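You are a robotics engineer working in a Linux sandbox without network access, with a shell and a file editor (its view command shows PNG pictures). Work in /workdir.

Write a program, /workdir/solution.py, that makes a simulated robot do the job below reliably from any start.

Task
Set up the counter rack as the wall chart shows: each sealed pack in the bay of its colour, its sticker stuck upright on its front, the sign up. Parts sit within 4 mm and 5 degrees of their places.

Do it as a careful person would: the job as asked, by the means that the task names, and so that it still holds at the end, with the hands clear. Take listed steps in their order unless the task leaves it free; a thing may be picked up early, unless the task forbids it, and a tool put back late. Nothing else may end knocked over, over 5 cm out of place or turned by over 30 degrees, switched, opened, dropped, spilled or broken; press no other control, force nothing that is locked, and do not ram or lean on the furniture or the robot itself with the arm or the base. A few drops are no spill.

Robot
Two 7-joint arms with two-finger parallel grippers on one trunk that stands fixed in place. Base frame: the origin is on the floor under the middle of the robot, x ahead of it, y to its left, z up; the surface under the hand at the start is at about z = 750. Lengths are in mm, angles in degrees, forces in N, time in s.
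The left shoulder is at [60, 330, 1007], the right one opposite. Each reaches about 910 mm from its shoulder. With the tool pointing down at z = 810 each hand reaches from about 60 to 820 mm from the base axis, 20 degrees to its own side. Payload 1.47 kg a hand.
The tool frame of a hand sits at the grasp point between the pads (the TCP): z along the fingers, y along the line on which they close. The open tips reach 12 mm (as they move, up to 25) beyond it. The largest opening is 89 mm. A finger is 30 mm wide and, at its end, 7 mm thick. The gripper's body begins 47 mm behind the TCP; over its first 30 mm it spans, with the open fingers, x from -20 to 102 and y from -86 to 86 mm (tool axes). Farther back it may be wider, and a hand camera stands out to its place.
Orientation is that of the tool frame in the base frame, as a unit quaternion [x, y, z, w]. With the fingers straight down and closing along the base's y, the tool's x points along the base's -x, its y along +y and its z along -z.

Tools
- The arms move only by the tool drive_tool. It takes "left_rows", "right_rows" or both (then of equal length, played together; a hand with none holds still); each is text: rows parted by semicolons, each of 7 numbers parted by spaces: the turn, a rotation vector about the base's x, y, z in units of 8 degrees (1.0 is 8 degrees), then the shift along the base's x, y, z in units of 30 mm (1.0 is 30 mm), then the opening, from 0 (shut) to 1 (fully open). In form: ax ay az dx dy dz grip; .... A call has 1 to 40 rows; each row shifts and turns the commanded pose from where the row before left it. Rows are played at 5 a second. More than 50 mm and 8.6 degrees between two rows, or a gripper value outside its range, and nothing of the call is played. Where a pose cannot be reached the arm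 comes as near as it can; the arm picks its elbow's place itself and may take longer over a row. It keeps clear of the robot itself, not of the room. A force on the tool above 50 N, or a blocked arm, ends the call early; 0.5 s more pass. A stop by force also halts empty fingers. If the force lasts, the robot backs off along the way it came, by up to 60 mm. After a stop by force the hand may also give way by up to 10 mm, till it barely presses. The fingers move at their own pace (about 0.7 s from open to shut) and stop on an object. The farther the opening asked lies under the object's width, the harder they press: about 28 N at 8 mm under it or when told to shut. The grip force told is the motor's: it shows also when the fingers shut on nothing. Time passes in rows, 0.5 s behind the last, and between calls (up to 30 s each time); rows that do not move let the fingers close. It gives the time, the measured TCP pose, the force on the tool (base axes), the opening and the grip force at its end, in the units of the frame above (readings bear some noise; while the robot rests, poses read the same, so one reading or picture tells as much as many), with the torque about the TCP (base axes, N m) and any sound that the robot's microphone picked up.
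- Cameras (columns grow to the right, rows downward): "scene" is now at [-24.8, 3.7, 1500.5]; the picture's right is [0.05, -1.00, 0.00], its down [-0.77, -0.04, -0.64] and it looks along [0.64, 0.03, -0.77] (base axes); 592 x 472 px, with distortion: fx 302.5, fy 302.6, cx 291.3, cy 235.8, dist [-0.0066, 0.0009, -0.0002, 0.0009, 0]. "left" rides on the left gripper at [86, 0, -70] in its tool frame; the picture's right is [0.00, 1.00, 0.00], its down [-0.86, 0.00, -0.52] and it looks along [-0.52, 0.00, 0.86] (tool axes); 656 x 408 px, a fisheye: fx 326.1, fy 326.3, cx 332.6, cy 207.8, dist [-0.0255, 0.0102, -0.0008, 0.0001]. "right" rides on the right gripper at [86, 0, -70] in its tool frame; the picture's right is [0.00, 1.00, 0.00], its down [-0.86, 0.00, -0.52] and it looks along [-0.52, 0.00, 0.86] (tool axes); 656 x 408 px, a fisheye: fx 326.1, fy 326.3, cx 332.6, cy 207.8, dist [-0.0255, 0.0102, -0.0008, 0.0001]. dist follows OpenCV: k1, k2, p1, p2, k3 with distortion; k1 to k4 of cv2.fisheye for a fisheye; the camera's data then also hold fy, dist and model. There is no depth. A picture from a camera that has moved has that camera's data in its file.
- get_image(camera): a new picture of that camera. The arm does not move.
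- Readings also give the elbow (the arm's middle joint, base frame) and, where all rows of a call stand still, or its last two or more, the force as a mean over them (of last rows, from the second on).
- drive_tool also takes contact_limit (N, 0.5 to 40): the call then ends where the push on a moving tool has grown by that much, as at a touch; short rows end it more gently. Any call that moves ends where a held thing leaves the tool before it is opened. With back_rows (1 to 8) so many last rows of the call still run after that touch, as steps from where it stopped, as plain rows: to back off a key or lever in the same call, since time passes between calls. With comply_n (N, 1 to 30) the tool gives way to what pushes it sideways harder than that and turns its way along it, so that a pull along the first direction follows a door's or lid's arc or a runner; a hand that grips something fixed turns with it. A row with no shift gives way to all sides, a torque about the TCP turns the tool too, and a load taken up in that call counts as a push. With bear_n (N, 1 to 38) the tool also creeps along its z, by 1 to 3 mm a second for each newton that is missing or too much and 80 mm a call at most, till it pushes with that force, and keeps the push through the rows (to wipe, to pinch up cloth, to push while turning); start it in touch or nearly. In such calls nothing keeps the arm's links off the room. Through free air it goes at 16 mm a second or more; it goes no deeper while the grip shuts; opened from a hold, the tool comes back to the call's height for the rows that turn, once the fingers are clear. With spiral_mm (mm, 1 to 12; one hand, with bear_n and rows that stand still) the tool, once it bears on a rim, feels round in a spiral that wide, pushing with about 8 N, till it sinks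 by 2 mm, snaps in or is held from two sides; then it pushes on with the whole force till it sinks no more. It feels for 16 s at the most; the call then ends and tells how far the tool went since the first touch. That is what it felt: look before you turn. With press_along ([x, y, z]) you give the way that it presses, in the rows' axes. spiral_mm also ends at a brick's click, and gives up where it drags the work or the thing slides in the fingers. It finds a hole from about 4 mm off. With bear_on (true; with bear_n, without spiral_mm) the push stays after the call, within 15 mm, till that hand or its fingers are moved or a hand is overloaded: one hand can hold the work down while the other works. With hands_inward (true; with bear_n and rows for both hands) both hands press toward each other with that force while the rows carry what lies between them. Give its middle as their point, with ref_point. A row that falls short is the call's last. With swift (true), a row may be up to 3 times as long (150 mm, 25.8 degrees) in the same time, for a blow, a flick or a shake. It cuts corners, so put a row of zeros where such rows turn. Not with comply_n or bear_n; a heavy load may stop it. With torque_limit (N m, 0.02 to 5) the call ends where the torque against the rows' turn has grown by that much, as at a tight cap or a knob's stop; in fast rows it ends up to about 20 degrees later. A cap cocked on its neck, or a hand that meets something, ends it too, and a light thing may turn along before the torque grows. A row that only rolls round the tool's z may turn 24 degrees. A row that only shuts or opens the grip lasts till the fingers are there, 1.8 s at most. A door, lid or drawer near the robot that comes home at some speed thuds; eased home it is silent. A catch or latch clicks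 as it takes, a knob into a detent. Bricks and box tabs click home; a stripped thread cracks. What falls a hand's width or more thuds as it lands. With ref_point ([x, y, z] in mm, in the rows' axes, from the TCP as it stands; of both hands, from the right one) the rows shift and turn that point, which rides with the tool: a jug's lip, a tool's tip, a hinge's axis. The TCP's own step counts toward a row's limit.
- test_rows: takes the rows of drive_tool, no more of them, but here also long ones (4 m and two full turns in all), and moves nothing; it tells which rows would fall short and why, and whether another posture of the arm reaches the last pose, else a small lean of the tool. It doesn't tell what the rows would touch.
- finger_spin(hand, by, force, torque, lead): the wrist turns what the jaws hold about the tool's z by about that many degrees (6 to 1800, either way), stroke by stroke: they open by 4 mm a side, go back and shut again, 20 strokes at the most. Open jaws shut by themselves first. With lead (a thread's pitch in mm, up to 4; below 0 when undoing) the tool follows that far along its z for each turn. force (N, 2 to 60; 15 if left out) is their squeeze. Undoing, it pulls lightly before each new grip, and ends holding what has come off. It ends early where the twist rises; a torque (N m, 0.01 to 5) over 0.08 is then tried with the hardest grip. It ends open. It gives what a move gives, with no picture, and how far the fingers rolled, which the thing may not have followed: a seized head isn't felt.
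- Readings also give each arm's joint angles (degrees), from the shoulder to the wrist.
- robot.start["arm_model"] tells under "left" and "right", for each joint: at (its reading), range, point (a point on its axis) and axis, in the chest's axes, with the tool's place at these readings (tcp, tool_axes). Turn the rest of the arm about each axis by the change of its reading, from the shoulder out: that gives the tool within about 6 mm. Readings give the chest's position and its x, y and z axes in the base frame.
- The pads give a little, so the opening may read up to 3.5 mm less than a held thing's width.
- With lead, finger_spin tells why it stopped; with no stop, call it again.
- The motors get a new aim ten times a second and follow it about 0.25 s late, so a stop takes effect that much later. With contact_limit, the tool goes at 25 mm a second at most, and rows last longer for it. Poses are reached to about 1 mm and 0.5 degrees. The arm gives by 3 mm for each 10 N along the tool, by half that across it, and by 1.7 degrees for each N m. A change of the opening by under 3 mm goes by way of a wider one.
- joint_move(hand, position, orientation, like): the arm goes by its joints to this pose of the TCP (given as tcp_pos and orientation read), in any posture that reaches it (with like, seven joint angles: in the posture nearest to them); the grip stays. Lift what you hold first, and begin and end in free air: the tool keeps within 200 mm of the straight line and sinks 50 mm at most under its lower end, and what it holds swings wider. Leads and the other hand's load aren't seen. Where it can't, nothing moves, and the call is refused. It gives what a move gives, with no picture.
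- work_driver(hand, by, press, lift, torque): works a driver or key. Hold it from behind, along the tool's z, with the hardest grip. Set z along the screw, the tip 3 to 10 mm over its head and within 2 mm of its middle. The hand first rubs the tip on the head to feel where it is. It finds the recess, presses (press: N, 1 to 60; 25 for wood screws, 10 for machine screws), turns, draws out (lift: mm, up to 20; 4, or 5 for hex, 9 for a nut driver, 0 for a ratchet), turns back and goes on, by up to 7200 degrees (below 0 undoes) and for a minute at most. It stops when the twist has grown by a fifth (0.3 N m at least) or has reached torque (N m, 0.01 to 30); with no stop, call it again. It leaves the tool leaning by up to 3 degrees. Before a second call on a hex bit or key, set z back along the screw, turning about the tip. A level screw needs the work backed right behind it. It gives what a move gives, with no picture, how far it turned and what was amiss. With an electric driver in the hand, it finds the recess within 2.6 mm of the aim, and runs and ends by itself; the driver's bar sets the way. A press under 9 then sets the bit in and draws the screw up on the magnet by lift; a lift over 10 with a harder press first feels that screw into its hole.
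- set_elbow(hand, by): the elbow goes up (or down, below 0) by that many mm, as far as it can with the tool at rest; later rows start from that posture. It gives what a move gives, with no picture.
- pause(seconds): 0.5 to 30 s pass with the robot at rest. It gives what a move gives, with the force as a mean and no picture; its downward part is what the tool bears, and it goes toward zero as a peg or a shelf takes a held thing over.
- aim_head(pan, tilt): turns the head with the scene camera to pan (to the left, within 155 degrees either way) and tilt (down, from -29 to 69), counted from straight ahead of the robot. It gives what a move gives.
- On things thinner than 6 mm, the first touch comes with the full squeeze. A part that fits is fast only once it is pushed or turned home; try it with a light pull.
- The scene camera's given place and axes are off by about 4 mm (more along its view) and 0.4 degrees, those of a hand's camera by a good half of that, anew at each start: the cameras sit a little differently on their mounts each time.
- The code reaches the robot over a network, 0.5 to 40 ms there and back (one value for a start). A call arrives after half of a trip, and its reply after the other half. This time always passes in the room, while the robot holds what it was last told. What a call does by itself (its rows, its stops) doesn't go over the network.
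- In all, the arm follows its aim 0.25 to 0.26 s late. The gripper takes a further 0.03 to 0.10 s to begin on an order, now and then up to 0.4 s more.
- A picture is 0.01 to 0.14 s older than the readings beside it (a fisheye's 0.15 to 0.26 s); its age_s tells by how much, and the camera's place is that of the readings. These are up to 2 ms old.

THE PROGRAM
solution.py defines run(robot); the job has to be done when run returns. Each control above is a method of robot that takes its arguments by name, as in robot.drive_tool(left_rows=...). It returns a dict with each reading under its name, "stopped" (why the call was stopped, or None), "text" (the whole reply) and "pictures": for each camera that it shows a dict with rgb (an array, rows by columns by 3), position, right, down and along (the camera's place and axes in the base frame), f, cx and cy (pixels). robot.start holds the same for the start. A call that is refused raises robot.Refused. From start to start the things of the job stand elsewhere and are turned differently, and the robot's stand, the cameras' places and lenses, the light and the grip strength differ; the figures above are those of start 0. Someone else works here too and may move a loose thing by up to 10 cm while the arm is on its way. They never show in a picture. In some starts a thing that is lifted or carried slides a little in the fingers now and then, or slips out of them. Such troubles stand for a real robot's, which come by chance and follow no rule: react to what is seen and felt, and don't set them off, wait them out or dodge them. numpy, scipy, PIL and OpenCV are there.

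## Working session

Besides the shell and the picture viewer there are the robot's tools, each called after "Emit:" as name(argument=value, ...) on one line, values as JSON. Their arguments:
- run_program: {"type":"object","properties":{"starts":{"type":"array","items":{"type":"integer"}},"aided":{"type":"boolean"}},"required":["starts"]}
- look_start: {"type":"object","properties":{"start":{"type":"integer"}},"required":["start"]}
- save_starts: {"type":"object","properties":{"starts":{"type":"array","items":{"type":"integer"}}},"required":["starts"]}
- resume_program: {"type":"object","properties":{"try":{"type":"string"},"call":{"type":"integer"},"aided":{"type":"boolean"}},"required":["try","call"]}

Start 0 reads:
clock: 0.0
left_tcp_pos: [390.1, 249.1, 1046.8]
left_orientation: [0.0, 1.0, 0.0, 0.0]
left_wrist_force: [-0.4, -0.1, 0.1]
left_torque: [0.0, -0.01, -0.02]
left_grip_width: 89.1
left_grip_force: 0.1
left_joint angles: [35.3, -28.7, -17.0, 129.5, -8.3, 78.3, -158.1]
left_elbow: [-9.5, 398.5, 1286.7]
right_tcp_pos: [381.0, -569.6, 1085.1]
right_orientation: [0.0, 1.0, 0.0, 0.0]
right_wrist_force: [0.1, -0.1, 0.4]
right_torque: [0.0, 0.01, -0.02]
right_grip_width: 88.8
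right_grip_force: 0.2
right_joint angles: [-47.7, -15.3, 9.4, 113.1, 2.5, 82.0, 141.0]
right_elbow: [46.1, -302.7, 1301.0]
chest position: [0.1, 0.0, 1007.0]
chest axes: [[1.0, -0.0002, 0.0], [0.0002, 1.0, 0.0], [0.0, 0.0, 1.0]]
head pan, tilt: [2.7, 50.5]
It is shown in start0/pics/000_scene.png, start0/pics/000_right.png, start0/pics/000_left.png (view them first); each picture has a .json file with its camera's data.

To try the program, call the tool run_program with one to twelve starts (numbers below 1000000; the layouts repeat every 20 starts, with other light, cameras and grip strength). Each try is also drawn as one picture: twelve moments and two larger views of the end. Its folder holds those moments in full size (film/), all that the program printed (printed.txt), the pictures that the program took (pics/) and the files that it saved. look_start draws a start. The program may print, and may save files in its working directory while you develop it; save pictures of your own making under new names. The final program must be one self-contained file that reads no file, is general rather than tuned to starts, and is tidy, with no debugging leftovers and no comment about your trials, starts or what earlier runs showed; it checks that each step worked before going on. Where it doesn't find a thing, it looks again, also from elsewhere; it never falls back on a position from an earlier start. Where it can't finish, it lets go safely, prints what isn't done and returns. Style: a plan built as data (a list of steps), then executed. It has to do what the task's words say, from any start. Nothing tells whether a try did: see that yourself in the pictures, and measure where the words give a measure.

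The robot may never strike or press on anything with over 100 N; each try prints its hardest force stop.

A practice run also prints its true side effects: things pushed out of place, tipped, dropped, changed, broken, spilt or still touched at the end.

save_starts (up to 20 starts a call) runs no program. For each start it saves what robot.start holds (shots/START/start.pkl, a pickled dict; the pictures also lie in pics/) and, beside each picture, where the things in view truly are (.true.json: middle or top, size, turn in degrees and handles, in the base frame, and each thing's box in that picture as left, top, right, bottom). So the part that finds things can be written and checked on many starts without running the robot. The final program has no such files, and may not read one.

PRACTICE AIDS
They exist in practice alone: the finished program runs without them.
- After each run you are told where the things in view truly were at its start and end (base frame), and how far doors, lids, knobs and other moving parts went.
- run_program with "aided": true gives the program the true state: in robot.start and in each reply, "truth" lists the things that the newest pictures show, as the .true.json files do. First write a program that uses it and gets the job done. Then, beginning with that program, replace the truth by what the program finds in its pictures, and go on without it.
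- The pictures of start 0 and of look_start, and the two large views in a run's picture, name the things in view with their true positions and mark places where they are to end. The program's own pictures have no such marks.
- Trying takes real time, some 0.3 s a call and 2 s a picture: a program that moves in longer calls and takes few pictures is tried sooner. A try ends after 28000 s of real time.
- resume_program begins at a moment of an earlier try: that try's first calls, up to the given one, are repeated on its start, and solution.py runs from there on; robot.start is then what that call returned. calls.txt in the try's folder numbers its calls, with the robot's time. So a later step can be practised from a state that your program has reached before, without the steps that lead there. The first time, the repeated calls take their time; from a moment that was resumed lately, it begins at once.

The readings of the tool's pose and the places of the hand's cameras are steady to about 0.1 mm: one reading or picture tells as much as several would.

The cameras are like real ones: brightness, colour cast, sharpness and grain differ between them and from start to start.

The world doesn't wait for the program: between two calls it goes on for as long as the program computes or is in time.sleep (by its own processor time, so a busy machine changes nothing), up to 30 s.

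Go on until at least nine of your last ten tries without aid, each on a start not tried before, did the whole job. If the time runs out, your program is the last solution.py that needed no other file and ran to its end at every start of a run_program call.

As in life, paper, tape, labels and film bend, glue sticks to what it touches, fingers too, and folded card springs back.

```bash
cd /workdir; ls -laR . | head -50; cat start0/pics/*.json; nproc; python3 -c "import cv2, numpy, scipy; print(cv2.__version__, numpy.__version__, scipy.__version__)"
```

```text
.:
total 16
drwxr-xr-x  4 agent agent 4096 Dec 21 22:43 .
drwxr-xr-x 22 root  root  4096 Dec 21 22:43 ..
drwxr-xr-x  2 agent agent 4096 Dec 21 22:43 pics
drwxr-xr-x  3 agent agent 4096 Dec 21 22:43 start0

./pics:
total 8
drwxr-xr-x 2 agent agent 4096 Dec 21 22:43 .
drwxr-xr-x 4 agent agent 4096 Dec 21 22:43 ..

./start0:
total 12
drwxr-xr-x 3 agent agent 4096 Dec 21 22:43 .
drwxr-xr-x 4 agent agent 4096 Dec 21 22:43 ..
drwxr-xr-x 2 agent agent 4096 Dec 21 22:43 pics

./start0/pics:
total 984
drwxr-xr-x 2 agent agent   4096 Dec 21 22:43 .
drwxr-xr-x 3 agent agent   4096 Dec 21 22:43 ..
-rw-r--r-- 1 agent agent    267 Jan  1  1970 000_left.json
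-rw-r--r-- 1 agent agent 318091 Jan  1  1970 000_left.png
-rw-r--r-- 1 agent agent    269 Jan  1  1970 000_right.json
-rw-r--r-- 1 agent agent 317659 Jan  1  1970 000_right.png
-rw-r--r-- 1 agent agent    271 Jan  1  1970 000_scene.json
-rw-r--r-- 1 agent agent 345756 Jan  1  1970 000_scene.png
{"position": [305.1, 249.1, 1116.7], "right": [0.001, 1.0, 0.0], "down": [0.8563, -0.0009, 0.5166], "along": [0.5166, -0.0005, -0.8563], "f": 326.1, "cx": 332.6, "cy": 207.8, "fy": 326.3, "dist": [-0.0255, 0.0102, -0.0008, 0.0001], "model": "fisheye", "age_s": 0.223}{"position": [295.2, -568.6, 1155.5], "right": [0.0007, 1.0, 0.0], "down": [0.8561, -0.0006, 0.5167], "along": [0.5167, -0.0003, -0.8561], "f": 326.1, "cx": 332.6, "cy": 207.8, "fy": 326.3, "dist": [-0.0255, 0.0102, -0.0008, 0.0001], "model": "fisheye", "age_s": 0.205}{"position": [-24.8, 3.7, 1500.5], "right": [0.0472, -0.9989, 0.0], "down": [-0.7709, -0.0364, -0.6359], "along": [0.6352, 0.03, -0.7718], "f": 302.5, "cx": 291.3, "cy": 235.8, "fy": 302.6, "dist": [-0.0066, 0.0009, -0.0002, 0.0009, 0], "model": "radial", "age_s": 0.018}2
4.12.0 2.3.5 1.16.1
```

View /workdir/start0/pics/000_scene.png

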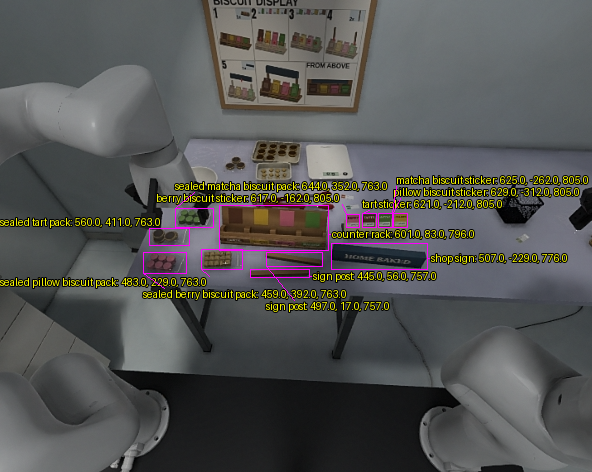

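View /workdir/start0/pics/000_right.png

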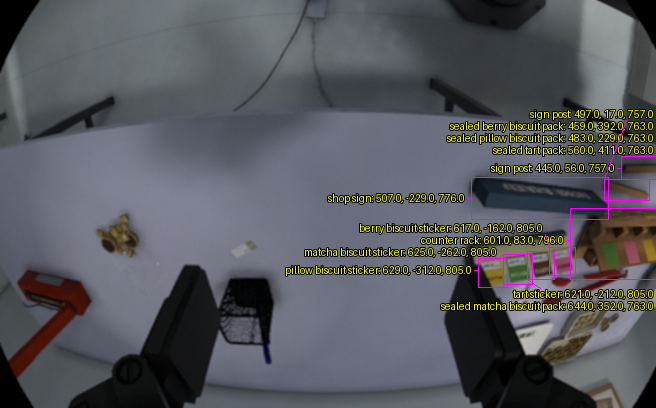

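View /workdir/start0/pics/000_left.png

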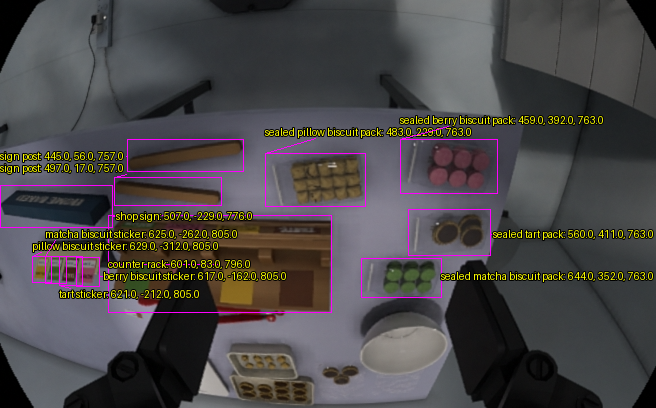

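Emit:
save_starts(starts=[0,1,2,3,4,5,6,7,8,9,10,11,12,13,14,15,16,17,18,19])

```text
shots/0: start.pkl, pics/000_scene.true.json, pics/000_right.true.json, pics/000_left.true.json
shots/1: start.pkl, pics/000_scene.true.json, pics/000_right.true.json, pics/000_left.true.json
shots/2: start.pkl, pics/000_scene.true.json, pics/000_right.true.json, pics/000_left.true.json
shots/3: start.pkl, pics/000_scene.true.json, pics/000_right.true.json, pics/000_left.true.json
shots/4: start.pkl, pics/000_scene.true.json, pics/000_right.true.json, pics/000_left.true.json
shots/5: start.pkl, pics/000_scene.true.json, pics/000_right.true.json, pics/000_left.true.json
shots/6: start.pkl, pics/000_scene.true.json, pics/000_right.true.json, pics/000_left.true.json
shots/7: start.pkl, pics/000_scene.true.json, pics/000_right.true.json, pics/000_left.true.json
shots/8: start.pkl, pics/000_scene.true.json, pics/000_right.true.json, pics/000_left.true.json
shots/9: start.pkl, pics/000_scene.true.json, pics/000_right.true.json, pics/000_left.true.json
shots/10: start.pkl, pics/000_scene.true.json, pics/000_right.true.json, pics/000_left.true.json
shots/11: start.pkl, pics/000_scene.true.json, pics/000_right.true.json, pics/000_left.true.json
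shots/12: start.pkl, pics/000_scene.true.json, pics/000_right.true.json, pics/000_left.true.json
shots/13: start.pkl, pics/000_scene.true.json, pics/000_right.true.json, pics/000_left.true.json
shots/14: start.pkl, pics/000_scene.true.json, pics/000_right.true.json, pics/000_left.true.json
shots/15: start.pkl, pics/000_scene.true.json, pics/000_right.true.json, pics/000_left.true.json
shots/16: start.pkl, pics/000_scene.true.json, pics/000_right.true.json, pics/000_left.true.json
shots/17: start.pkl, pics/000_scene.true.json, pics/000_right.true.json, pics/000_left.true.json
shots/18: start.pkl, pics/000_scene.true.json, pics/000_right.true.json, pics/000_left.true.json
shots/19: start.pkl, pics/000_scene.true.json, pics/000_right.true.json, pics/000_left.true.json
```

Emit:
look_start(start=1)

```text
clock: 0.0
left_tcp_pos: [406.4, 221.6, 1035.5]
left_orientation: [0.0, 1.0, 0.0, 0.0]
left_wrist_force: [-0.5, 0.8, -0.2]
left_torque: [0.0, 0.01, 0.0]
left_grip_width: 88.7
left_grip_force: 0.0
left_joint angles: [37.3, -23.7, -16.6, 127.8, -6.8, 75.2, -156.2]
left_elbow: [13.8, 383.1, 1294.3]
right_tcp_pos: [429.7, -171.7, 1015.9]
right_orientation: [0.0, 1.0, 0.0, 0.0]
right_wrist_force: [-0.2, -0.6, -0.5]
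right_torque: [-0.02, 0.01, 0.0]
right_grip_width: 89.0
right_grip_force: 0.1
right_joint angles: [82.4, -24.6, -50.6, 123.2, -19.5, 73.9, -139.8]
right_elbow: [89.0, -427.6, 1285.7]
chest position: [0.1, 0.1, 1006.9]
chest axes: [[1.0, -0.0002, 0.0], [0.0002, 1.0, 0.0], [0.0, 0.0, 1.0]]
head pan, tilt: [4.4, 55.1]
pictures: runs/002_start1/pics/000_scene.png, runs/002_start1/pics/000_right.png, runs/002_start1/pics/000_left.png
```

```bash
cd /workdir; ls -R shots/0 runs; cat shots/0/pics/000_scene.true.json; echo; cat shots/0/pics/000_left.true.json; python3 -c "
import pickle
d=pickle.load(open('shots/0/start.pkl','rb'))
for k,v in d.items():
    if k=='pictures':
        for c,p in v.items(): print(c,{a:(b if a!='rgb' else b.shape) for a,b in p.items()})
    else: print(k,':',v)
"
```

```text
runs:
002_start1

runs/002_start1:
pics

runs/002_start1/pics:
000_left.json
000_left.png
000_right.json
000_right.png
000_scene.json
000_scene.png

shots/0:
pics
start.pkl

shots/0/pics:
000_left.json
000_left.png
000_left.true.json
000_right.json
000_right.png
000_right.true.json
000_scene.json
000_scene.png
000_scene.true.json
{"time_s": 0.0, "things": [{"name": "counter rack", "centre": [601.0, 83.0, 796.0], "size": [328.0, 118.0, 92.0], "yaw": -91.0, "tilt": 0, "foot_top_z": [750.0, 842.0], "box": [219, 205, 328, 250]}, {"name": "sealed tart pack", "centre": [560.0, 411.0, 763.0], "size": [56.0, 114.0, 26.0], "yaw": -176.0, "tilt": 0, "foot_top_z": [750.0, 776.0], "box": [149, 228, 189, 245]}, {"name": "tart sticker", "centre": [621.0, -212.0, 805.0], "size": [40.0, 44.0, 0.0], "yaw": -85.0, "tilt": 60, "foot_top_z": [786.0, 824.0], "box": [362, 213, 376, 227]}, {"name": "sealed pillow biscuit pack", "centre": [483.0, 229.0, 763.0], "size": [56.0, 114.0, 26.0], "yaw": -173.0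, "tilt": 0, "foot_top_z": [750.0, 776.0], "box": [201, 249, 242, 269]}, {"name": "pillow biscuit sticker", "centre": [629.0, -312.0, 805.0], "size": [40.0, 44.0, 0.0], "yaw": -85.0, "tilt": 60, "foot_top_z": [786.0, 824.0], "box": [393, 213, 407, 227]}, {"name": "sealed berry biscuit pack", "centre": [459.0, 392.0, 763.0], "size": [56.0, 114.0, 26.0], "yaw": 175.0, "tilt": 0, "foot_top_z": [750.0, 776.0], "box": [143, 252, 186, 273]}, {"name": "berry biscuit sticker", "centre": [617.0, -162.0, 805.0], "size": [40.0, 44.0, 0.0], "yaw": -85.0, "tilt": 60, "foot_top_z": [786.0, 824.0], "box": [346, 214, 359, 227]}, {"name": "sealed matcha biscuit pack", "centre": [644.0, 352.0, 763.0], "size": [56.0, 114.0, 26.0], "yaw": 177.0, "tilt": 0, "foot_top_z": [750.0, 776.0], "box": [175, 208, 213, 227]}, {"name": "matcha biscuit sticker", "centre": [625.0, -262.0, 805.0], "size": [40.0, 44.0, 0.0], "yaw": -85.0, "tilt": 60, "foot_top_z": [786.0, 824.0], "box": [378, 213, 392, 227]}, {"name": "sign post", "centre": [445.0, 56.0, 757.0], "size": [14.0, 14.0, 170.0], "yaw": -131.0, "tilt": 90, "foot_top_z": [750.0, 764.0], "box": [250, 269, 309, 277]}, {"name": "sign post", "centre": [497.0, 17.0, 757.0], "size": [14.0, 14.0, 170.0], "yaw": -143.0, "tilt": 90, "foot_top_z": [750.0, 764.0], "box": [266, 252, 322, 266]}, {"name": "shop sign", "centre": [507.0, -229.0, 776.0], "size": [263.0, 23.0, 52.0], "yaw": -94.0, "tilt": 0, "foot_top_z": [750.0, 802.0], "box": [331, 243, 427, 269]}]}
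{"time_s": 0.0, "things": [{"name": "counter rack", "centre": [601.0, 83.0, 796.0], "size": [328.0, 118.0, 92.0], "yaw": -91.0, "tilt": 0, "foot_top_z": [750.0, 842.0], "box": [108, 215, 331, 312]}, {"name": "sealed tart pack", "centre": [560.0, 411.0, 763.0], "size": [56.0, 114.0, 26.0], "yaw": -176.0, "tilt": 0, "foot_top_z": [750.0, 776.0], "box": [408, 209, 490, 255]}, {"name": "tart sticker", "centre": [621.0, -212.0, 805.0], "size": [40.0, 44.0, 0.0], "yaw": -85.0, "tilt": 60, "foot_top_z": [786.0, 824.0], "box": [59, 256, 82, 285]}, {"name": "sealed pillow biscuit pack", "centre": [483.0, 229.0, 763.0], "size": [56.0, 114.0, 26.0], "yaw": -173.0, "tilt": 0, "foot_top_z": [750.0, 776.0], "box": [265, 153, 365, 206]}, {"name": "pillow biscuit sticker", "centre": [629.0, -312.0, 805.0], "size": [40.0, 44.0, 0.0], "yaw": -85.0, "tilt": 60, "foot_top_z": [786.0, 824.0], "box": [32, 256, 51, 282]}, {"name": "sealed berry biscuit pack", "centre": [459.0, 392.0, 763.0], "size": [56.0, 114.0, 26.0], "yaw": 175.0, "tilt": 0, "foot_top_z": [750.0, 776.0], "box": [400, 139, 497, 193]}, {"name": "berry biscuit sticker", "centre": [617.0, -162.0, 805.0], "size": [40.0, 44.0, 0.0], "yaw": -85.0, "tilt": 60, "foot_top_z": [786.0, 824.0], "box": [76, 257, 99, 286]}, {"name": "sealed matcha biscuit pack", "centre": [644.0, 352.0, 763.0], "size": [56.0, 114.0, 26.0], "yaw": 177.0, "tilt": 0, "foot_top_z": [750.0, 776.0], "box": [361, 258, 441, 297]}, {"name": "matcha biscuit sticker", "centre": [625.0, -262.0, 805.0], "size": [40.0, 44.0, 0.0], "yaw": -85.0, "tilt": 60, "foot_top_z": [786.0, 824.0], "box": [45, 256, 66, 283]}, {"name": "sign post", "centre": [445.0, 56.0, 757.0], "size": [14.0, 14.0, 170.0], "yaw": -131.0, "tilt": 90, "foot_top_z": [750.0, 764.0], "box": [127, 139,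 243, 171]}, {"name": "sign post", "centre": [497.0, 17.0, 757.0], "size": [14.0, 14.0, 170.0], "yaw": -143.0, "tilt": 90, "foot_top_z": [750.0, 764.0], "box": [114, 177, 221, 205]}, {"name": "shop sign", "centre": [507.0, -229.0, 776.0], "size": [263.0, 23.0, 52.0], "yaw": -94.0, "tilt": 0, "foot_top_z": [750.0, 802.0], "box": [0, 185, 112, 227]}]}stopped : None
text : clock: 0.0
left_tcp_pos: [390.1, 249.1, 1046.8]
left_orientation: [0.0, 1.0, 0.0, 0.0]
left_wrist_force: [-0.4, -0.1, 0.1]
left_torque: [0.0, -0.01, -0.02]
left_grip_width: 89.1
left_grip_force: 0.1
left_joint angles: [35.3, -28.7, -17.0, 129.5, -8.3, 78.3, -158.1]
left_elbow: [-9.5, 398.5, 1286.7]
right_tcp_pos: [381.0, -569.6, 1085.1]
right_orientation: [0.0, 1.0, 0.0, 0.0]
right_wrist_force: [0.1, -0.1, 0.4]
right_torque: [0.0, 0.01, -0.02]
right_grip_width: 88.8
right_grip_force: 0.2
right_joint angles: [-47.7, -15.3, 9.4, 113.1, 2.5, 82.0, 141.0]
right_elbow: [46.1, -302.7, 1301.0]
chest position: [0.1, 0.0, 1007.0]
chest axes: [[1.0, -0.0002, 0.0], [0.0002, 1.0, 0.0], [0.0, 0.0, 1.0]]
head pan, tilt: [2.7, 50.5]
clock : 0.0
left_tcp_pos : [390.1, 249.1, 1046.8]
left_orientation : [0.0, 1.0, 0.0, 0.0]
left_wrist_force : [-0.4, -0.1, 0.1]
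left_torque : [0.0, -0.01, -0.02]
left_grip_width : 89.1
left_grip_force : 0.1
left_joint angles : [35.3, -28.7, -17.0, 129.5, -8.3, 78.3, -158.1]
left_elbow : [-9.5, 398.5, 1286.7]
right_tcp_pos : [381.0, -569.6, 1085.1]
right_orientation : [0.0, 1.0, 0.0, 0.0]
right_wrist_force : [0.1, -0.1, 0.4]
right_torque : [0.0, 0.01, -0.02]
right_grip_width : 88.8
right_grip_force : 0.2
right_joint angles : [-47.7, -15.3, 9.4, 113.1, 2.5, 82.0, 141.0]
right_elbow : [46.1, -302.7, 1301.0]
chest position : [0.1, 0.0, 1007.0]
chest axes : [[1.0, -0.0002, 0.0], [0.0002, 1.0, 0.0], [0.0, 0.0, 1.0]]
head pan, tilt : [2.7, 50.5]
scene {'position': array([ -24.8,    3.7, 1500.5]), 'right': array([ 0.0472, -0.9989,  0.    ]), 'down': array([-0.7709, -0.0364, -0.6359]), 'along': array([ 0.6352,  0.03  , -0.7718]), 'f': 302.5, 'cx': 291.3, 'cy': 235.8, 'fy': 302.6, 'dist': array([-0.0066,  0.0009, -0.0002,  0.0009,  0.    ]), 'model': 'radial', 'age_s': 0.018, 'rgb': (472, 592, 3)}
right {'position': array([ 295.2, -568.6, 1155.5]), 'right': array([7.e-04, 1.e+00, 0.e+00]), 'down': array([ 8.561e-01, -6.000e-04,  5.167e-01]), 'along': array([ 5.167e-01, -3.000e-04, -8.561e-01]), 'f': 326.1, 'cx': 332.6, 'cy': 207.8, 'fy': 326.3, 'dist': array([-0.0255,  0.0102, -0.0008,  0.0001]), 'model': 'fisheye', 'age_s': 0.205, 'rgb': (408, 656, 3)}
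left {'position': array([ 305.1,  249.1, 1116.7]), 'right': array([0.001, 1.   , 0.   ]), 'down': array([ 0.8563, -0.0009,  0.5166]), 'along': array([ 5.166e-01, -5.000e-04, -8.563e-01]), 'f': 326.1, 'cx': 332.6, 'cy': 207.8, 'fy': 326.3, 'dist': array([-0.0255,  0.0102, -0.0008,  0.0001]), 'model': 'fisheye', 'age_s': 0.223, 'rgb': (408, 656, 3)}
arm_model : {'left': {'at': [35.28, -28.71, -17.01, 129.51, -8.26, 78.26, -158.05], 'range': [[-175.0, 175.0], [-116.0, 118.0], [-175.0, 175.0], [-3.0, 181.0], [-175.0, 175.0], [-95.0, 178.0], [-175.0, 175.0]], 'point': [[60.0, 330.0, 0.0], [60.0, 330.0, 0.0], [-54.9, 411.3, 257.0], [-10.1, 398.4, 281.1], [319.6, 277.5, 286.5], [319.6, 277.5, 286.5], [390.0, 249.1, 189.5]], 'axis': [[0.0, 0.0, -1.0], [0.5776, 0.8163, 0.0], [0.3922, -0.2775, -0.877], [0.3428, 0.9288, -0.1406], [-0.9081, 0.366, 0.2036], [0.3738, 0.9275, 0.0], [0.0001, 0.0, 1.0]], 'slides': [False, False, False, False, False, False, False], 'tcp': [390.0, 249.1, 39.7], 'tool_axes': [[-1.0, 0.0001, 0.0001], [0.0001, 1.0, 0.0], [-0.0001, 0.0, -1.0]]}, 'right': {'at': [-47.69, -15.31, 9.37, 113.13, 2.49, 81.99, 141.01], 'range': [[-175.0, 175.0], [-116.0, 118.0], [-175.0, 175.0], [-3.0, 181.0], [-175.0, 175.0], [-95.0, 178.0], [-175.0, 175.0]], 'point': [[60.0, -330.0, 0.0], [60.0, -330.0, 0.0], [7.9, -272.8, 282.6], [47.9, -304.0, 296.3], [322.0, -521.6, 325.2], [322.0, -521.6, 325.2], [381.1, -569.4, 228.2]], 'axis': [[0.0, 0.0, 1.0], [0.7395, 0.6732, 0.0], [-0.1777, 0.1952, 0.9645], [0.6239, 0.7803, -0.043], [0.7697, -0.6231, -0.1393], [0.6292, 0.7772, 0.0], [0.0, 0.0, -1.0]], 'slides': [False, False, False, False, False, False, False], 'tcp': [381.1, -569.4, 78.4], 'tool_axes': [[-1.0, 0.0001, 0.0], [0.0001, 1.0, 0.0], [0.0, 0.0, -1.0]]}}
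```

View /workdir/runs/002_start1/pics/000_scene.png

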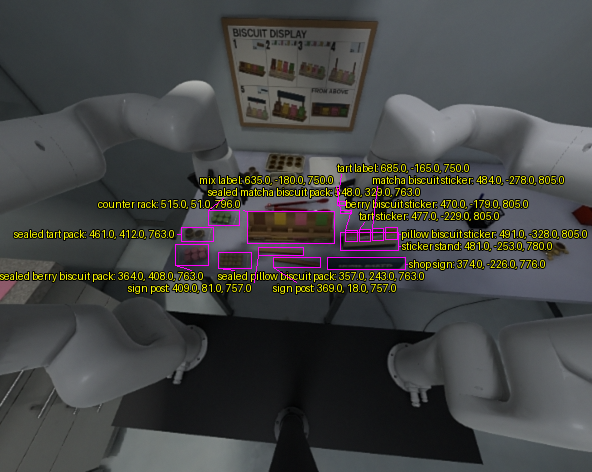

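```bash
cd /workdir; mkdir -p tmp; cat > tmp/sum.py <<'E'
import json,glob,pickle
import numpy as np
from PIL import Image
for s in range(20):
    T={}
    for c in ['scene','left','right']:
        for t in json.load(open(f'shots/{s}/pics/000_{c}.true.json'))['things']:
            T[(t['name'],tuple(t['centre']))]=t
    d=pickle.load(open(f'shots/{s}/start.pkl','rb'))
    print('==',s,d['left_tcp_pos'],d['right_tcp_pos'],d['head pan, tilt'],d['chest position'],d['pictures']['scene']['position'])
    for k in sorted(T):
        t=T[k]; print('   ',t['name'],t['centre'],t['size'],t['yaw'],t['tilt'],t['foot_top_z'],{a:b for a,b in t.items() if a not in('name','centre','size','yaw','tilt','foot_top_z','box')} or '')
for h in range(2):
    im=Image.new('RGB',(592*3,472*3))
    for i in range(9):
        im.paste(Image.open(f'shots/{h*9+i}/pics/000_scene.png'),(592*(i%3),472*(i//3)))
    im.save(f'tmp/m{h}.png')
E
python3 tmp/sum.py > tmp/sum.txt; head -90 tmp/sum.txt; grep -E "==|counter rack" tmp/sum.txt
```

```text
== 0 [390.1, 249.1, 1046.8] [381.0, -569.6, 1085.1] [2.7, 50.5] [0.1, 0.0, 1007.0] [ -24.8    3.7 1500.5]
    berry biscuit sticker [617.0, -162.0, 805.0] [40.0, 44.0, 0.0] -85.0 60 [786.0, 824.0] 
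    counter rack [601.0, 83.0, 796.0] [328.0, 118.0, 92.0] -91.0 0 [750.0, 842.0] 
    matcha biscuit sticker [625.0, -262.0, 805.0] [40.0, 44.0, 0.0] -85.0 60 [786.0, 824.0] 
    pillow biscuit sticker [629.0, -312.0, 805.0] [40.0, 44.0, 0.0] -85.0 60 [786.0, 824.0] 
    sealed berry biscuit pack [459.0, 392.0, 763.0] [56.0, 114.0, 26.0] 175.0 0 [750.0, 776.0] 
    sealed matcha biscuit pack [644.0, 352.0, 763.0] [56.0, 114.0, 26.0] 177.0 0 [750.0, 776.0] 
    sealed pillow biscuit pack [483.0, 229.0, 763.0] [56.0, 114.0, 26.0] -173.0 0 [750.0, 776.0] 
    sealed tart pack [560.0, 411.0, 763.0] [56.0, 114.0, 26.0] -176.0 0 [750.0, 776.0] 
    shop sign [507.0, -229.0, 776.0] [263.0, 23.0, 52.0] -94.0 0 [750.0, 802.0] 
    sign post [445.0, 56.0, 757.0] [14.0, 14.0, 170.0] -131.0 90 [750.0, 764.0] 
    sign post [497.0, 17.0, 757.0] [14.0, 14.0, 170.0] -143.0 90 [750.0, 764.0] 
    tart sticker [621.0, -212.0, 805.0] [40.0, 44.0, 0.0] -85.0 60 [786.0, 824.0] 
== 1 [406.4, 221.6, 1035.5] [429.7, -171.7, 1015.9] [4.4, 55.1] [0.1, 0.1, 1006.9] [ -29.5    5.5 1494.5]
    backing paper [635.0, -180.0, 750.0] [47.0, 19.0, 0.0] -78.0 0 [750.0, 750.0] 
    berry biscuit sticker [470.0, -179.0, 805.0] [40.0, 44.0, 0.0] -82.0 60 [786.0, 824.0] 
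    counter rack [515.0, 51.0, 796.0] [328.0, 118.0, 92.0] -87.0 0 [750.0, 842.0] 
    matcha biscuit sticker [484.0, -278.0, 805.0] [40.0, 44.0, 0.0] -82.0 60 [786.0, 824.0] 
    mix label [635.0, -180.0, 750.0] [45.0, 17.0, 0.0] -78.0 0 [750.0, 751.0] 
    pillow biscuit sticker [491.0, -328.0, 805.0] [40.0, 44.0, 0.0] -82.0 60 [786.0, 824.0] 
    sealed berry biscuit pack [364.0, 408.0, 763.0] [56.0, 114.0, 26.0] 20.0 0 [750.0, 776.0] 
    sealed matcha biscuit pack [548.0, 329.0, 763.0] [56.0, 114.0, 26.0] 177.0 0 [750.0, 776.0] 
    sealed pillow biscuit pack [357.0, 243.0, 763.0] [56.0, 114.0, 26.0] -175.0 0 [750.0, 776.0] 
    sealed tart pack [461.0, 412.0, 763.0] [56.0, 114.0, 26.0] -175.0 0 [750.0, 776.0] 
    shop sign [374.0, -226.0, 776.0] [263.0, 23.0, 52.0] -85.0 0 [750.0, 802.0] 
    sign post [369.0, 18.0, 757.0] [14.0, 14.0, 170.0] -132.0 90 [750.0, 764.0] 
    sign post [409.0, 81.0, 757.0] [14.0, 14.0, 170.0] -135.0 90 [750.0, 764.0] 
    sticker stand [481.0, -253.0, 780.0] [204.0, 56.0, 59.0] -82.0 0 [750.0, 809.0] 
    tart label [685.0, -165.0, 750.0] [45.0, 17.0, 0.0] -98.0 0 [750.0, 751.0] 
    tart sticker [477.0, -229.0, 805.0] [40.0, 44.0, 0.0] -82.0 60 [786.0, 824.0] 
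== 2 [405.0, 224.1, 1089.0] [481.7, -104.9, 1028.5] [7.9, 52.5] [-0.0, 0.0, 1006.9] [ -27.3   10.4 1497.8]
    berry biscuit sticker [569.0, -145.0, 805.0] [40.0, 44.0, 0.0] -97.0 60 [786.0, 824.0] 
    counter rack [576.0, 125.0, 796.0] [328.0, 118.0, 92.0] -88.0 0 [750.0, 842.0] 
    matcha biscuit sticker [557.0, -244.0, 805.0] [40.0, 44.0, 0.0] -97.0 60 [786.0, 824.0] 
    mix label [685.0, -130.0, 750.0] [45.0, 17.0, 0.0] -78.0 0 [750.0, 751.0] 
    pillow biscuit sticker [551.0, -294.0, 805.0] [40.0, 44.0, 0.0] -97.0 60 [786.0, 824.0] 
    sealed berry biscuit pack [424.0, 449.0, 763.0] [56.0, 114.0, 26.0] 171.0 0 [750.0, 776.0] 
    sealed matcha biscuit pack [598.0, 403.0, 763.0] [56.0, 114.0, 26.0] 178.0 0 [750.0, 776.0] 
    sealed pillow biscuit pack [454.0, 294.0, 763.0] [56.0, 114.0, 26.0] -180.0 0 [750.0, 776.0] 
    sealed tart pack [516.0, 441.0, 763.0] [56.0, 114.0, 26.0] -179.0 0 [750.0, 776.0] 
    shop sign [423.0, -123.0, 776.0] [263.0, 23.0, 52.0] -104.0 0 [750.0, 802.0] 
    sign post [385.0, 109.0, 757.0] [14.0, 14.0, 170.0] -142.0 90 [750.0, 764.0] 
    sign post [476.0, 121.0, 757.0] [14.0, 14.0, 170.0] -134.0 90 [750.0, 764.0] 
    sticker stand [560.0, -220.0, 780.0] [204.0, 56.0, 59.0] -97.0 0 [750.0, 809.0] 
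    tart label [735.0, -115.0, 750.0] [45.0, 17.0, 0.0] -98.0 0 [750.0, 751.0] 
    tart sticker [563.0, -195.0, 805.0] [40.0, 44.0, 0.0] -97.0 60 [786.0, 824.0] 
    tongs [700.0, 75.0, 765.0] [269.0, 45.0, 30.0] -84.0 0 [750.0, 780.0] {'handles': [[682.0, 106.0, 765.0]]}
== 3 [416.2, 202.5, 1031.7] [365.3, -141.2, 1080.4] [4.0, 54.9] [-0.0, 0.2, 1007.3] [ -29.3    5.2 1494.7]
    berry biscuit sticker [515.0, -213.0, 805.0] [40.0, 44.0, 0.0] -108.0 60 [786.0, 824.0] 
    counter rack [534.0, 38.0, 796.0] [328.0, 118.0, 92.0] -89.0 0 [750.0, 842.0] 
    matcha biscuit sticker [484.0, -308.0, 805.0] [40.0, 44.0, 0.0] -108.0 60 [786.0, 824.0] 
    mix label [635.0, -230.0, 750.0] [45.0, 17.0, 0.0] -78.0 0 [750.0, 751.0] 
    pillow biscuit sticker [469.0, -355.0, 805.0] [40.0, 44.0, 0.0] -108.0 60 [786.0, 824.0] 
    sealed berry biscuit pack [355.0, 370.0, 763.0] [56.0, 114.0, 26.0] 12.0 0 [750.0, 776.0] 
    sealed matcha biscuit pack [548.0, 303.0, 763.0] [56.0, 114.0, 26.0] 178.0 0 [750.0, 776.0] 
    sealed pillow biscuit pack [371.0, 193.0, 763.0] [56.0, 114.0, 26.0] 60.0 0 [750.0, 776.0] 
    sealed tart pack [469.0, 369.0, 763.0] [56.0, 114.0, 26.0] -176.0 0 [750.0, 776.0] 
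    shop sign [389.0, -290.0, 776.0] [263.0, 23.0, 52.0] -97.0 0 [750.0, 802.0] 
    sign post [344.0, -41.0, 757.0] [14.0, 14.0, 170.0] -116.0 90 [750.0, 764.0] 
    sign post [414.0, -13.0, 757.0] [14.0, 14.0, 170.0] -122.0 90 [750.0, 764.0] 
    sticker stand [492.0, -284.0, 780.0] [204.0, 56.0, 59.0] -108.0 0 [750.0, 809.0] 
    tart sticker [500.0, -260.0, 805.0] [40.0, 44.0, 0.0] -108.0 60 [786.0, 824.0] 
    tongs [650.0, -25.0, 765.0] [269.0, 45.0, 30.0] -84.0 0 [750.0, 780.0] {'handles': [[632.0, 6.0, 765.0]]}
    weighing bowl [670.0, 320.0, 784.0] [150.0, 148.0, 68.0] -90.0 0 [750.0, 818.0] 
== 4 [413.2, 208.2, 1031.3] [355.9, -599.8, 1070.3] [-1.5, 47.5] [-0.0, 0.0, 1007.0] [ -21.9   -2.  1504.7]
    berry biscuit sticker [698.0, -205.0, 805.0] [40.0, 44.0, 0.0] -88.0 60 [786.0, 824.0] 
    counter rack [676.0, 18.0, 796.0] [328.0, 118.0, 92.0] -89.0 0 [750.0, 842.0] 
    matcha biscuit sticker [701.0, -304.0, 805.0] [40.0, 44.0, 0.0] -88.0 60 [786.0, 824.0] 
    pillow biscuit sticker [703.0, -354.0, 805.0] [40.0, 44.0, 0.0] -88.0 60 [786.0, 824.0] 
    sealed berry biscuit pack [539.0, 370.0, 763.0] [56.0, 114.0, 26.0] -180.0 0 [750.0, 776.0] 
    sealed matcha biscuit pack [693.0, 311.0, 763.0] [56.0, 114.0, 26.0] -8.0 0 [750.0, 776.0] 
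    sealed pillow biscuit pack [538.0, 181.0, 763.0] [56.0, 114.0, 26.0] -153.0 0 [750.0, 776.0] 
    sealed tart pack [613.0, 355.0, 763.0] [56.0, 114.0, 26.0] -180.0 0 [750.0, 776.0] 
    shop sign [627.0, -302.0, 776.0] [263.0, 23.0, 52.0] -89.0 0 [750.0, 802.0] 
    sign post [504.0, 12.0, 757.0] [14.0, 14.0, 170.0] -120.0 90 [750.0, 764.0] 
    sign post [566.0, 14.0, 757.0] [14.0, 14.0, 170.0] -130.0 90 [750.0, 764.0] 
    tart sticker [699.0, -254.0, 805.0] [40.0, 44.0, 0.0] -88.0 60 [786.0, 824.0] 
== 5 [384.2, 75.6, 1074.1] [486.2, -287.8, 1027.5] [-4.8, 53.4] [0.1, -0.0, 1007.0] [ -27.8   -6.2 1496.6]
    berry biscuit sticker [583.0, -274.0, 805.0] [40.0, 44.0, 0.0] -109.0 60 [786.0, 824.0] 
    counter rack [574.0, -42.0, 796.0] [328.0, 118.0, 92.0] -93.0 0 [750.0, 842.0] 
    matcha biscuit sticker [550.0, -369.0, 805.0] [40.0, 44.0, 0.0] -109.0 60 [786.0, 824.0] 
    mix label [685.0, -280.0, 750.0] [45.0, 17.0, 0.0] -78.0 0 [750.0, 751.0] 
    pillow biscuit sticker [534.0, -416.0, 805.0] [40.0, 44.0, 0.0] -109.0 60 [786.0, 824.0] 
    sealed berry biscuit pack [414.0, 303.0, 763.0] [56.0, 114.0, 26.0] -177.0 0 [750.0, 776.0] 
    sealed matcha biscuit pack [598.0, 253.0, 763.0] [56.0, 114.0, 26.0] 178.0 0 [750.0, 776.0] 
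    sealed pillow biscuit pack [430.0, 144.0, 763.0] [56.0, 114.0, 26.0] 15.0 0 [750.0, 776.0] 
    sealed tart pack [505.0, 312.0, 763.0] [56.0, 114.0, 26.0] -167.0 0 [750.0, 776.0] 
    shop sign [435.0, -297.0, 776.0] [263.0, 23.0, 52.0] -95.0 0 [750.0, 802.0] 
    sign post [398.0, -51.0, 757.0] [14.0, 14.0, 170.0] -119.0 90 [750.0, 764.0] 
    sign post [468.0, -49.0, 757.0] [14.0, 14.0, 170.0] -125.0 90 [750.0, 764.0] 
== 0 [390.1, 249.1, 1046.8] [381.0, -569.6, 1085.1] [2.7, 50.5] [0.1, 0.0, 1007.0] [ -24.8    3.7 1500.5]
    counter rack [601.0, 83.0, 796.0] [328.0, 118.0, 92.0] -91.0 0 [750.0, 842.0] 
== 1 [406.4, 221.6, 1035.5] [429.7, -171.7, 1015.9] [4.4, 55.1] [0.1, 0.1, 1006.9] [ -29.5    5.5 1494.5]
    counter rack [515.0, 51.0, 796.0] [328.0, 118.0, 92.0] -87.0 0 [750.0, 842.0] 
== 2 [405.0, 224.1, 1089.0] [481.7, -104.9, 1028.5] [7.9, 52.5] [-0.0, 0.0, 1006.9] [ -27.3   10.4 1497.8]
    counter rack [576.0, 125.0, 796.0] [328.0, 118.0, 92.0] -88.0 0 [750.0, 842.0] 
== 3 [416.2, 202.5, 1031.7] [365.3, -141.2, 1080.4] [4.0, 54.9] [-0.0, 0.2, 1007.3] [ -29.3    5.2 1494.7]
    counter rack [534.0, 38.0, 796.0] [328.0, 118.0, 92.0] -89.0 0 [750.0, 842.0] 
== 4 [413.2, 208.2, 1031.3] [355.9, -599.8, 1070.3] [-1.5, 47.5] [-0.0, 0.0, 1007.0] [ -21.9   -2.  1504.7]
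    counter rack [676.0, 18.0, 796.0] [328.0, 118.0, 92.0] -89.0 0 [750.0, 842.0] 
== 5 [384.2, 75.6, 1074.1] [486.2, -287.8, 1027.5] [-4.8, 53.4] [0.1, -0.0, 1007.0] [ -27.8   -6.2 1496.6]
    counter rack [574.0, -42.0, 796.0] [328.0, 118.0, 92.0] -93.0 0 [750.0, 842.0] 
== 6 [449.0, 112.0, 1017.1] [435.2, -227.3, 1089.3] [-6.4, 48.8] [0.1, -0.2, 1007.2] [ -23.5   -8.8 1502.8]
    counter rack [671.0, -26.0, 796.0] [328.0, 118.0, 92.0] -93.0 0 [750.0, 842.0] 
== 7 [376.6, 106.9, 1105.5] [437.7, -319.0, 1047.2] [-5.3, 50.6] [0.1, -0.1, 1007.1] [ -25.2   -7.2 1500.3]
    counter rack [628.0, -66.0, 796.0] [328.0, 118.0, 92.0] -92.0 0 [750.0, 842.0] 
== 8 [363.7, 145.3, 1101.1] [442.2, -228.7, 1084.9] [-3.2, 48.1] [-0.2, 0.1, 1007.0] [ -22.6   -4.4 1503.8]
    counter rack [613.0, -59.0, 796.0] [328.0, 118.0, 92.0] -80.0 0 [750.0, 842.0] 
== 9 [373.4, 117.7, 1102.0] [454.7, -274.0, 1022.7] [-7.3, 49.7] [0.1, -0.1, 1006.9] [ -24.6   -9.9 1501.5]
    counter rack [565.0, -1.0, 796.0] [328.0, 118.0, 92.0] -82.0 0 [750.0, 842.0] 
== 10 [442.3, 299.0, 1043.3] [377.5, -574.0, 1100.5] [5.1, 52.4] [0.1, -0.2, 1007.0] [ -26.8    6.7 1498. ]
    counter rack [632.0, 70.0, 796.0] [328.0, 118.0, 92.0] -88.0 0 [750.0, 842.0] 
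== 11 [415.0, 204.8, 1089.7] [378.3, -100.8, 1109.2] [5.9, 55.3] [-0.0, -0.1, 1006.9] [ -29.9    7.5 1494.2]
    counter rack [510.0, 74.0, 796.0] [328.0, 118.0, 92.0] -97.0 0 [750.0, 842.0] 
== 12 [369.6, 129.1, 1083.9] [333.1, -623.2, 1045.9] [-6.7, 41.1] [-0.1, -0.1, 1006.9] [ -17.3  -10.  1513.9]
    counter rack [688.0, -26.0, 796.0] [328.0, 118.0, 92.0] -90.0 0 [750.0, 842.0] 
== 13 [425.6, 181.9, 1063.3] [444.2, -208.3, 1064.4] [-1.0, 52.9] [0.0, -0.2, 1007.0] [-2.7000e+01 -1.3000e+00  1.4974e+03]
    counter rack [571.0, -8.0, 796.0] [328.0, 118.0, 92.0] -86.0 0 [750.0, 842.0] 
== 14 [360.0, 154.5, 1098.3] [360.4, -153.4, 1107.7] [-3.2, 55.2] [-0.1, -0.1, 1007.2] [ -29.5   -4.1 1494.4]
    counter rack [527.0, -38.0, 796.0] [328.0, 118.0, 92.0] -93.0 0 [750.0, 842.0] 
== 15 [362.8, 148.1, 1096.2] [329.4, -626.1, 1052.8] [-4.0, 37.2] [0.1, -0.2, 1007.1] [ -14.4   -6.1 1519.7]
    counter rack [668.0, -33.0, 796.0] [328.0, 118.0, 92.0] -88.0 0 [750.0, 842.0] 
== 16 [474.5, 132.1, 1045.3] [393.2, -243.9, 1089.8] [0.1, 51.8] [-0.2, 0.0, 1007.1] [-2.5900e+01  1.0000e-01  1.4987e+03]
    counter rack [601.0, -17.0, 796.0] [328.0, 118.0, 92.0] -92.0 0 [750.0, 842.0] 
== 17 [450.4, 235.1, 1039.9] [425.7, -181.4, 1069.1] [-0.7, 55.5] [0.0, -0.1, 1007.1] [-2.970e+01 -8.000e-01  1.494e+03]
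    counter rack [522.0, -2.0, 796.0] [328.0, 118.0, 92.0] -85.0 0 [750.0, 842.0] 
== 18 [348.8, 178.4, 1097.7] [383.8, -77.2, 1058.4] [6.9, 49.6] [0.1, 0.0, 1007.0] [ -24.4    9.3 1501.7]
    counter rack [677.0, 69.0, 796.0] [328.0, 118.0, 92.0] -90.0 0 [750.0, 842.0] 
== 19 [425.3, 182.1, 1016.2] [400.0, -232.5, 1106.1] [-2.1, 53.6] [-0.0, 0.1, 1007.0] [ -27.8   -2.7 1496.4]
    counter rack [578.0, -3.0, 796.0] [328.0, 118.0, 92.0] -90.0 0 [750.0, 842.0] 
```

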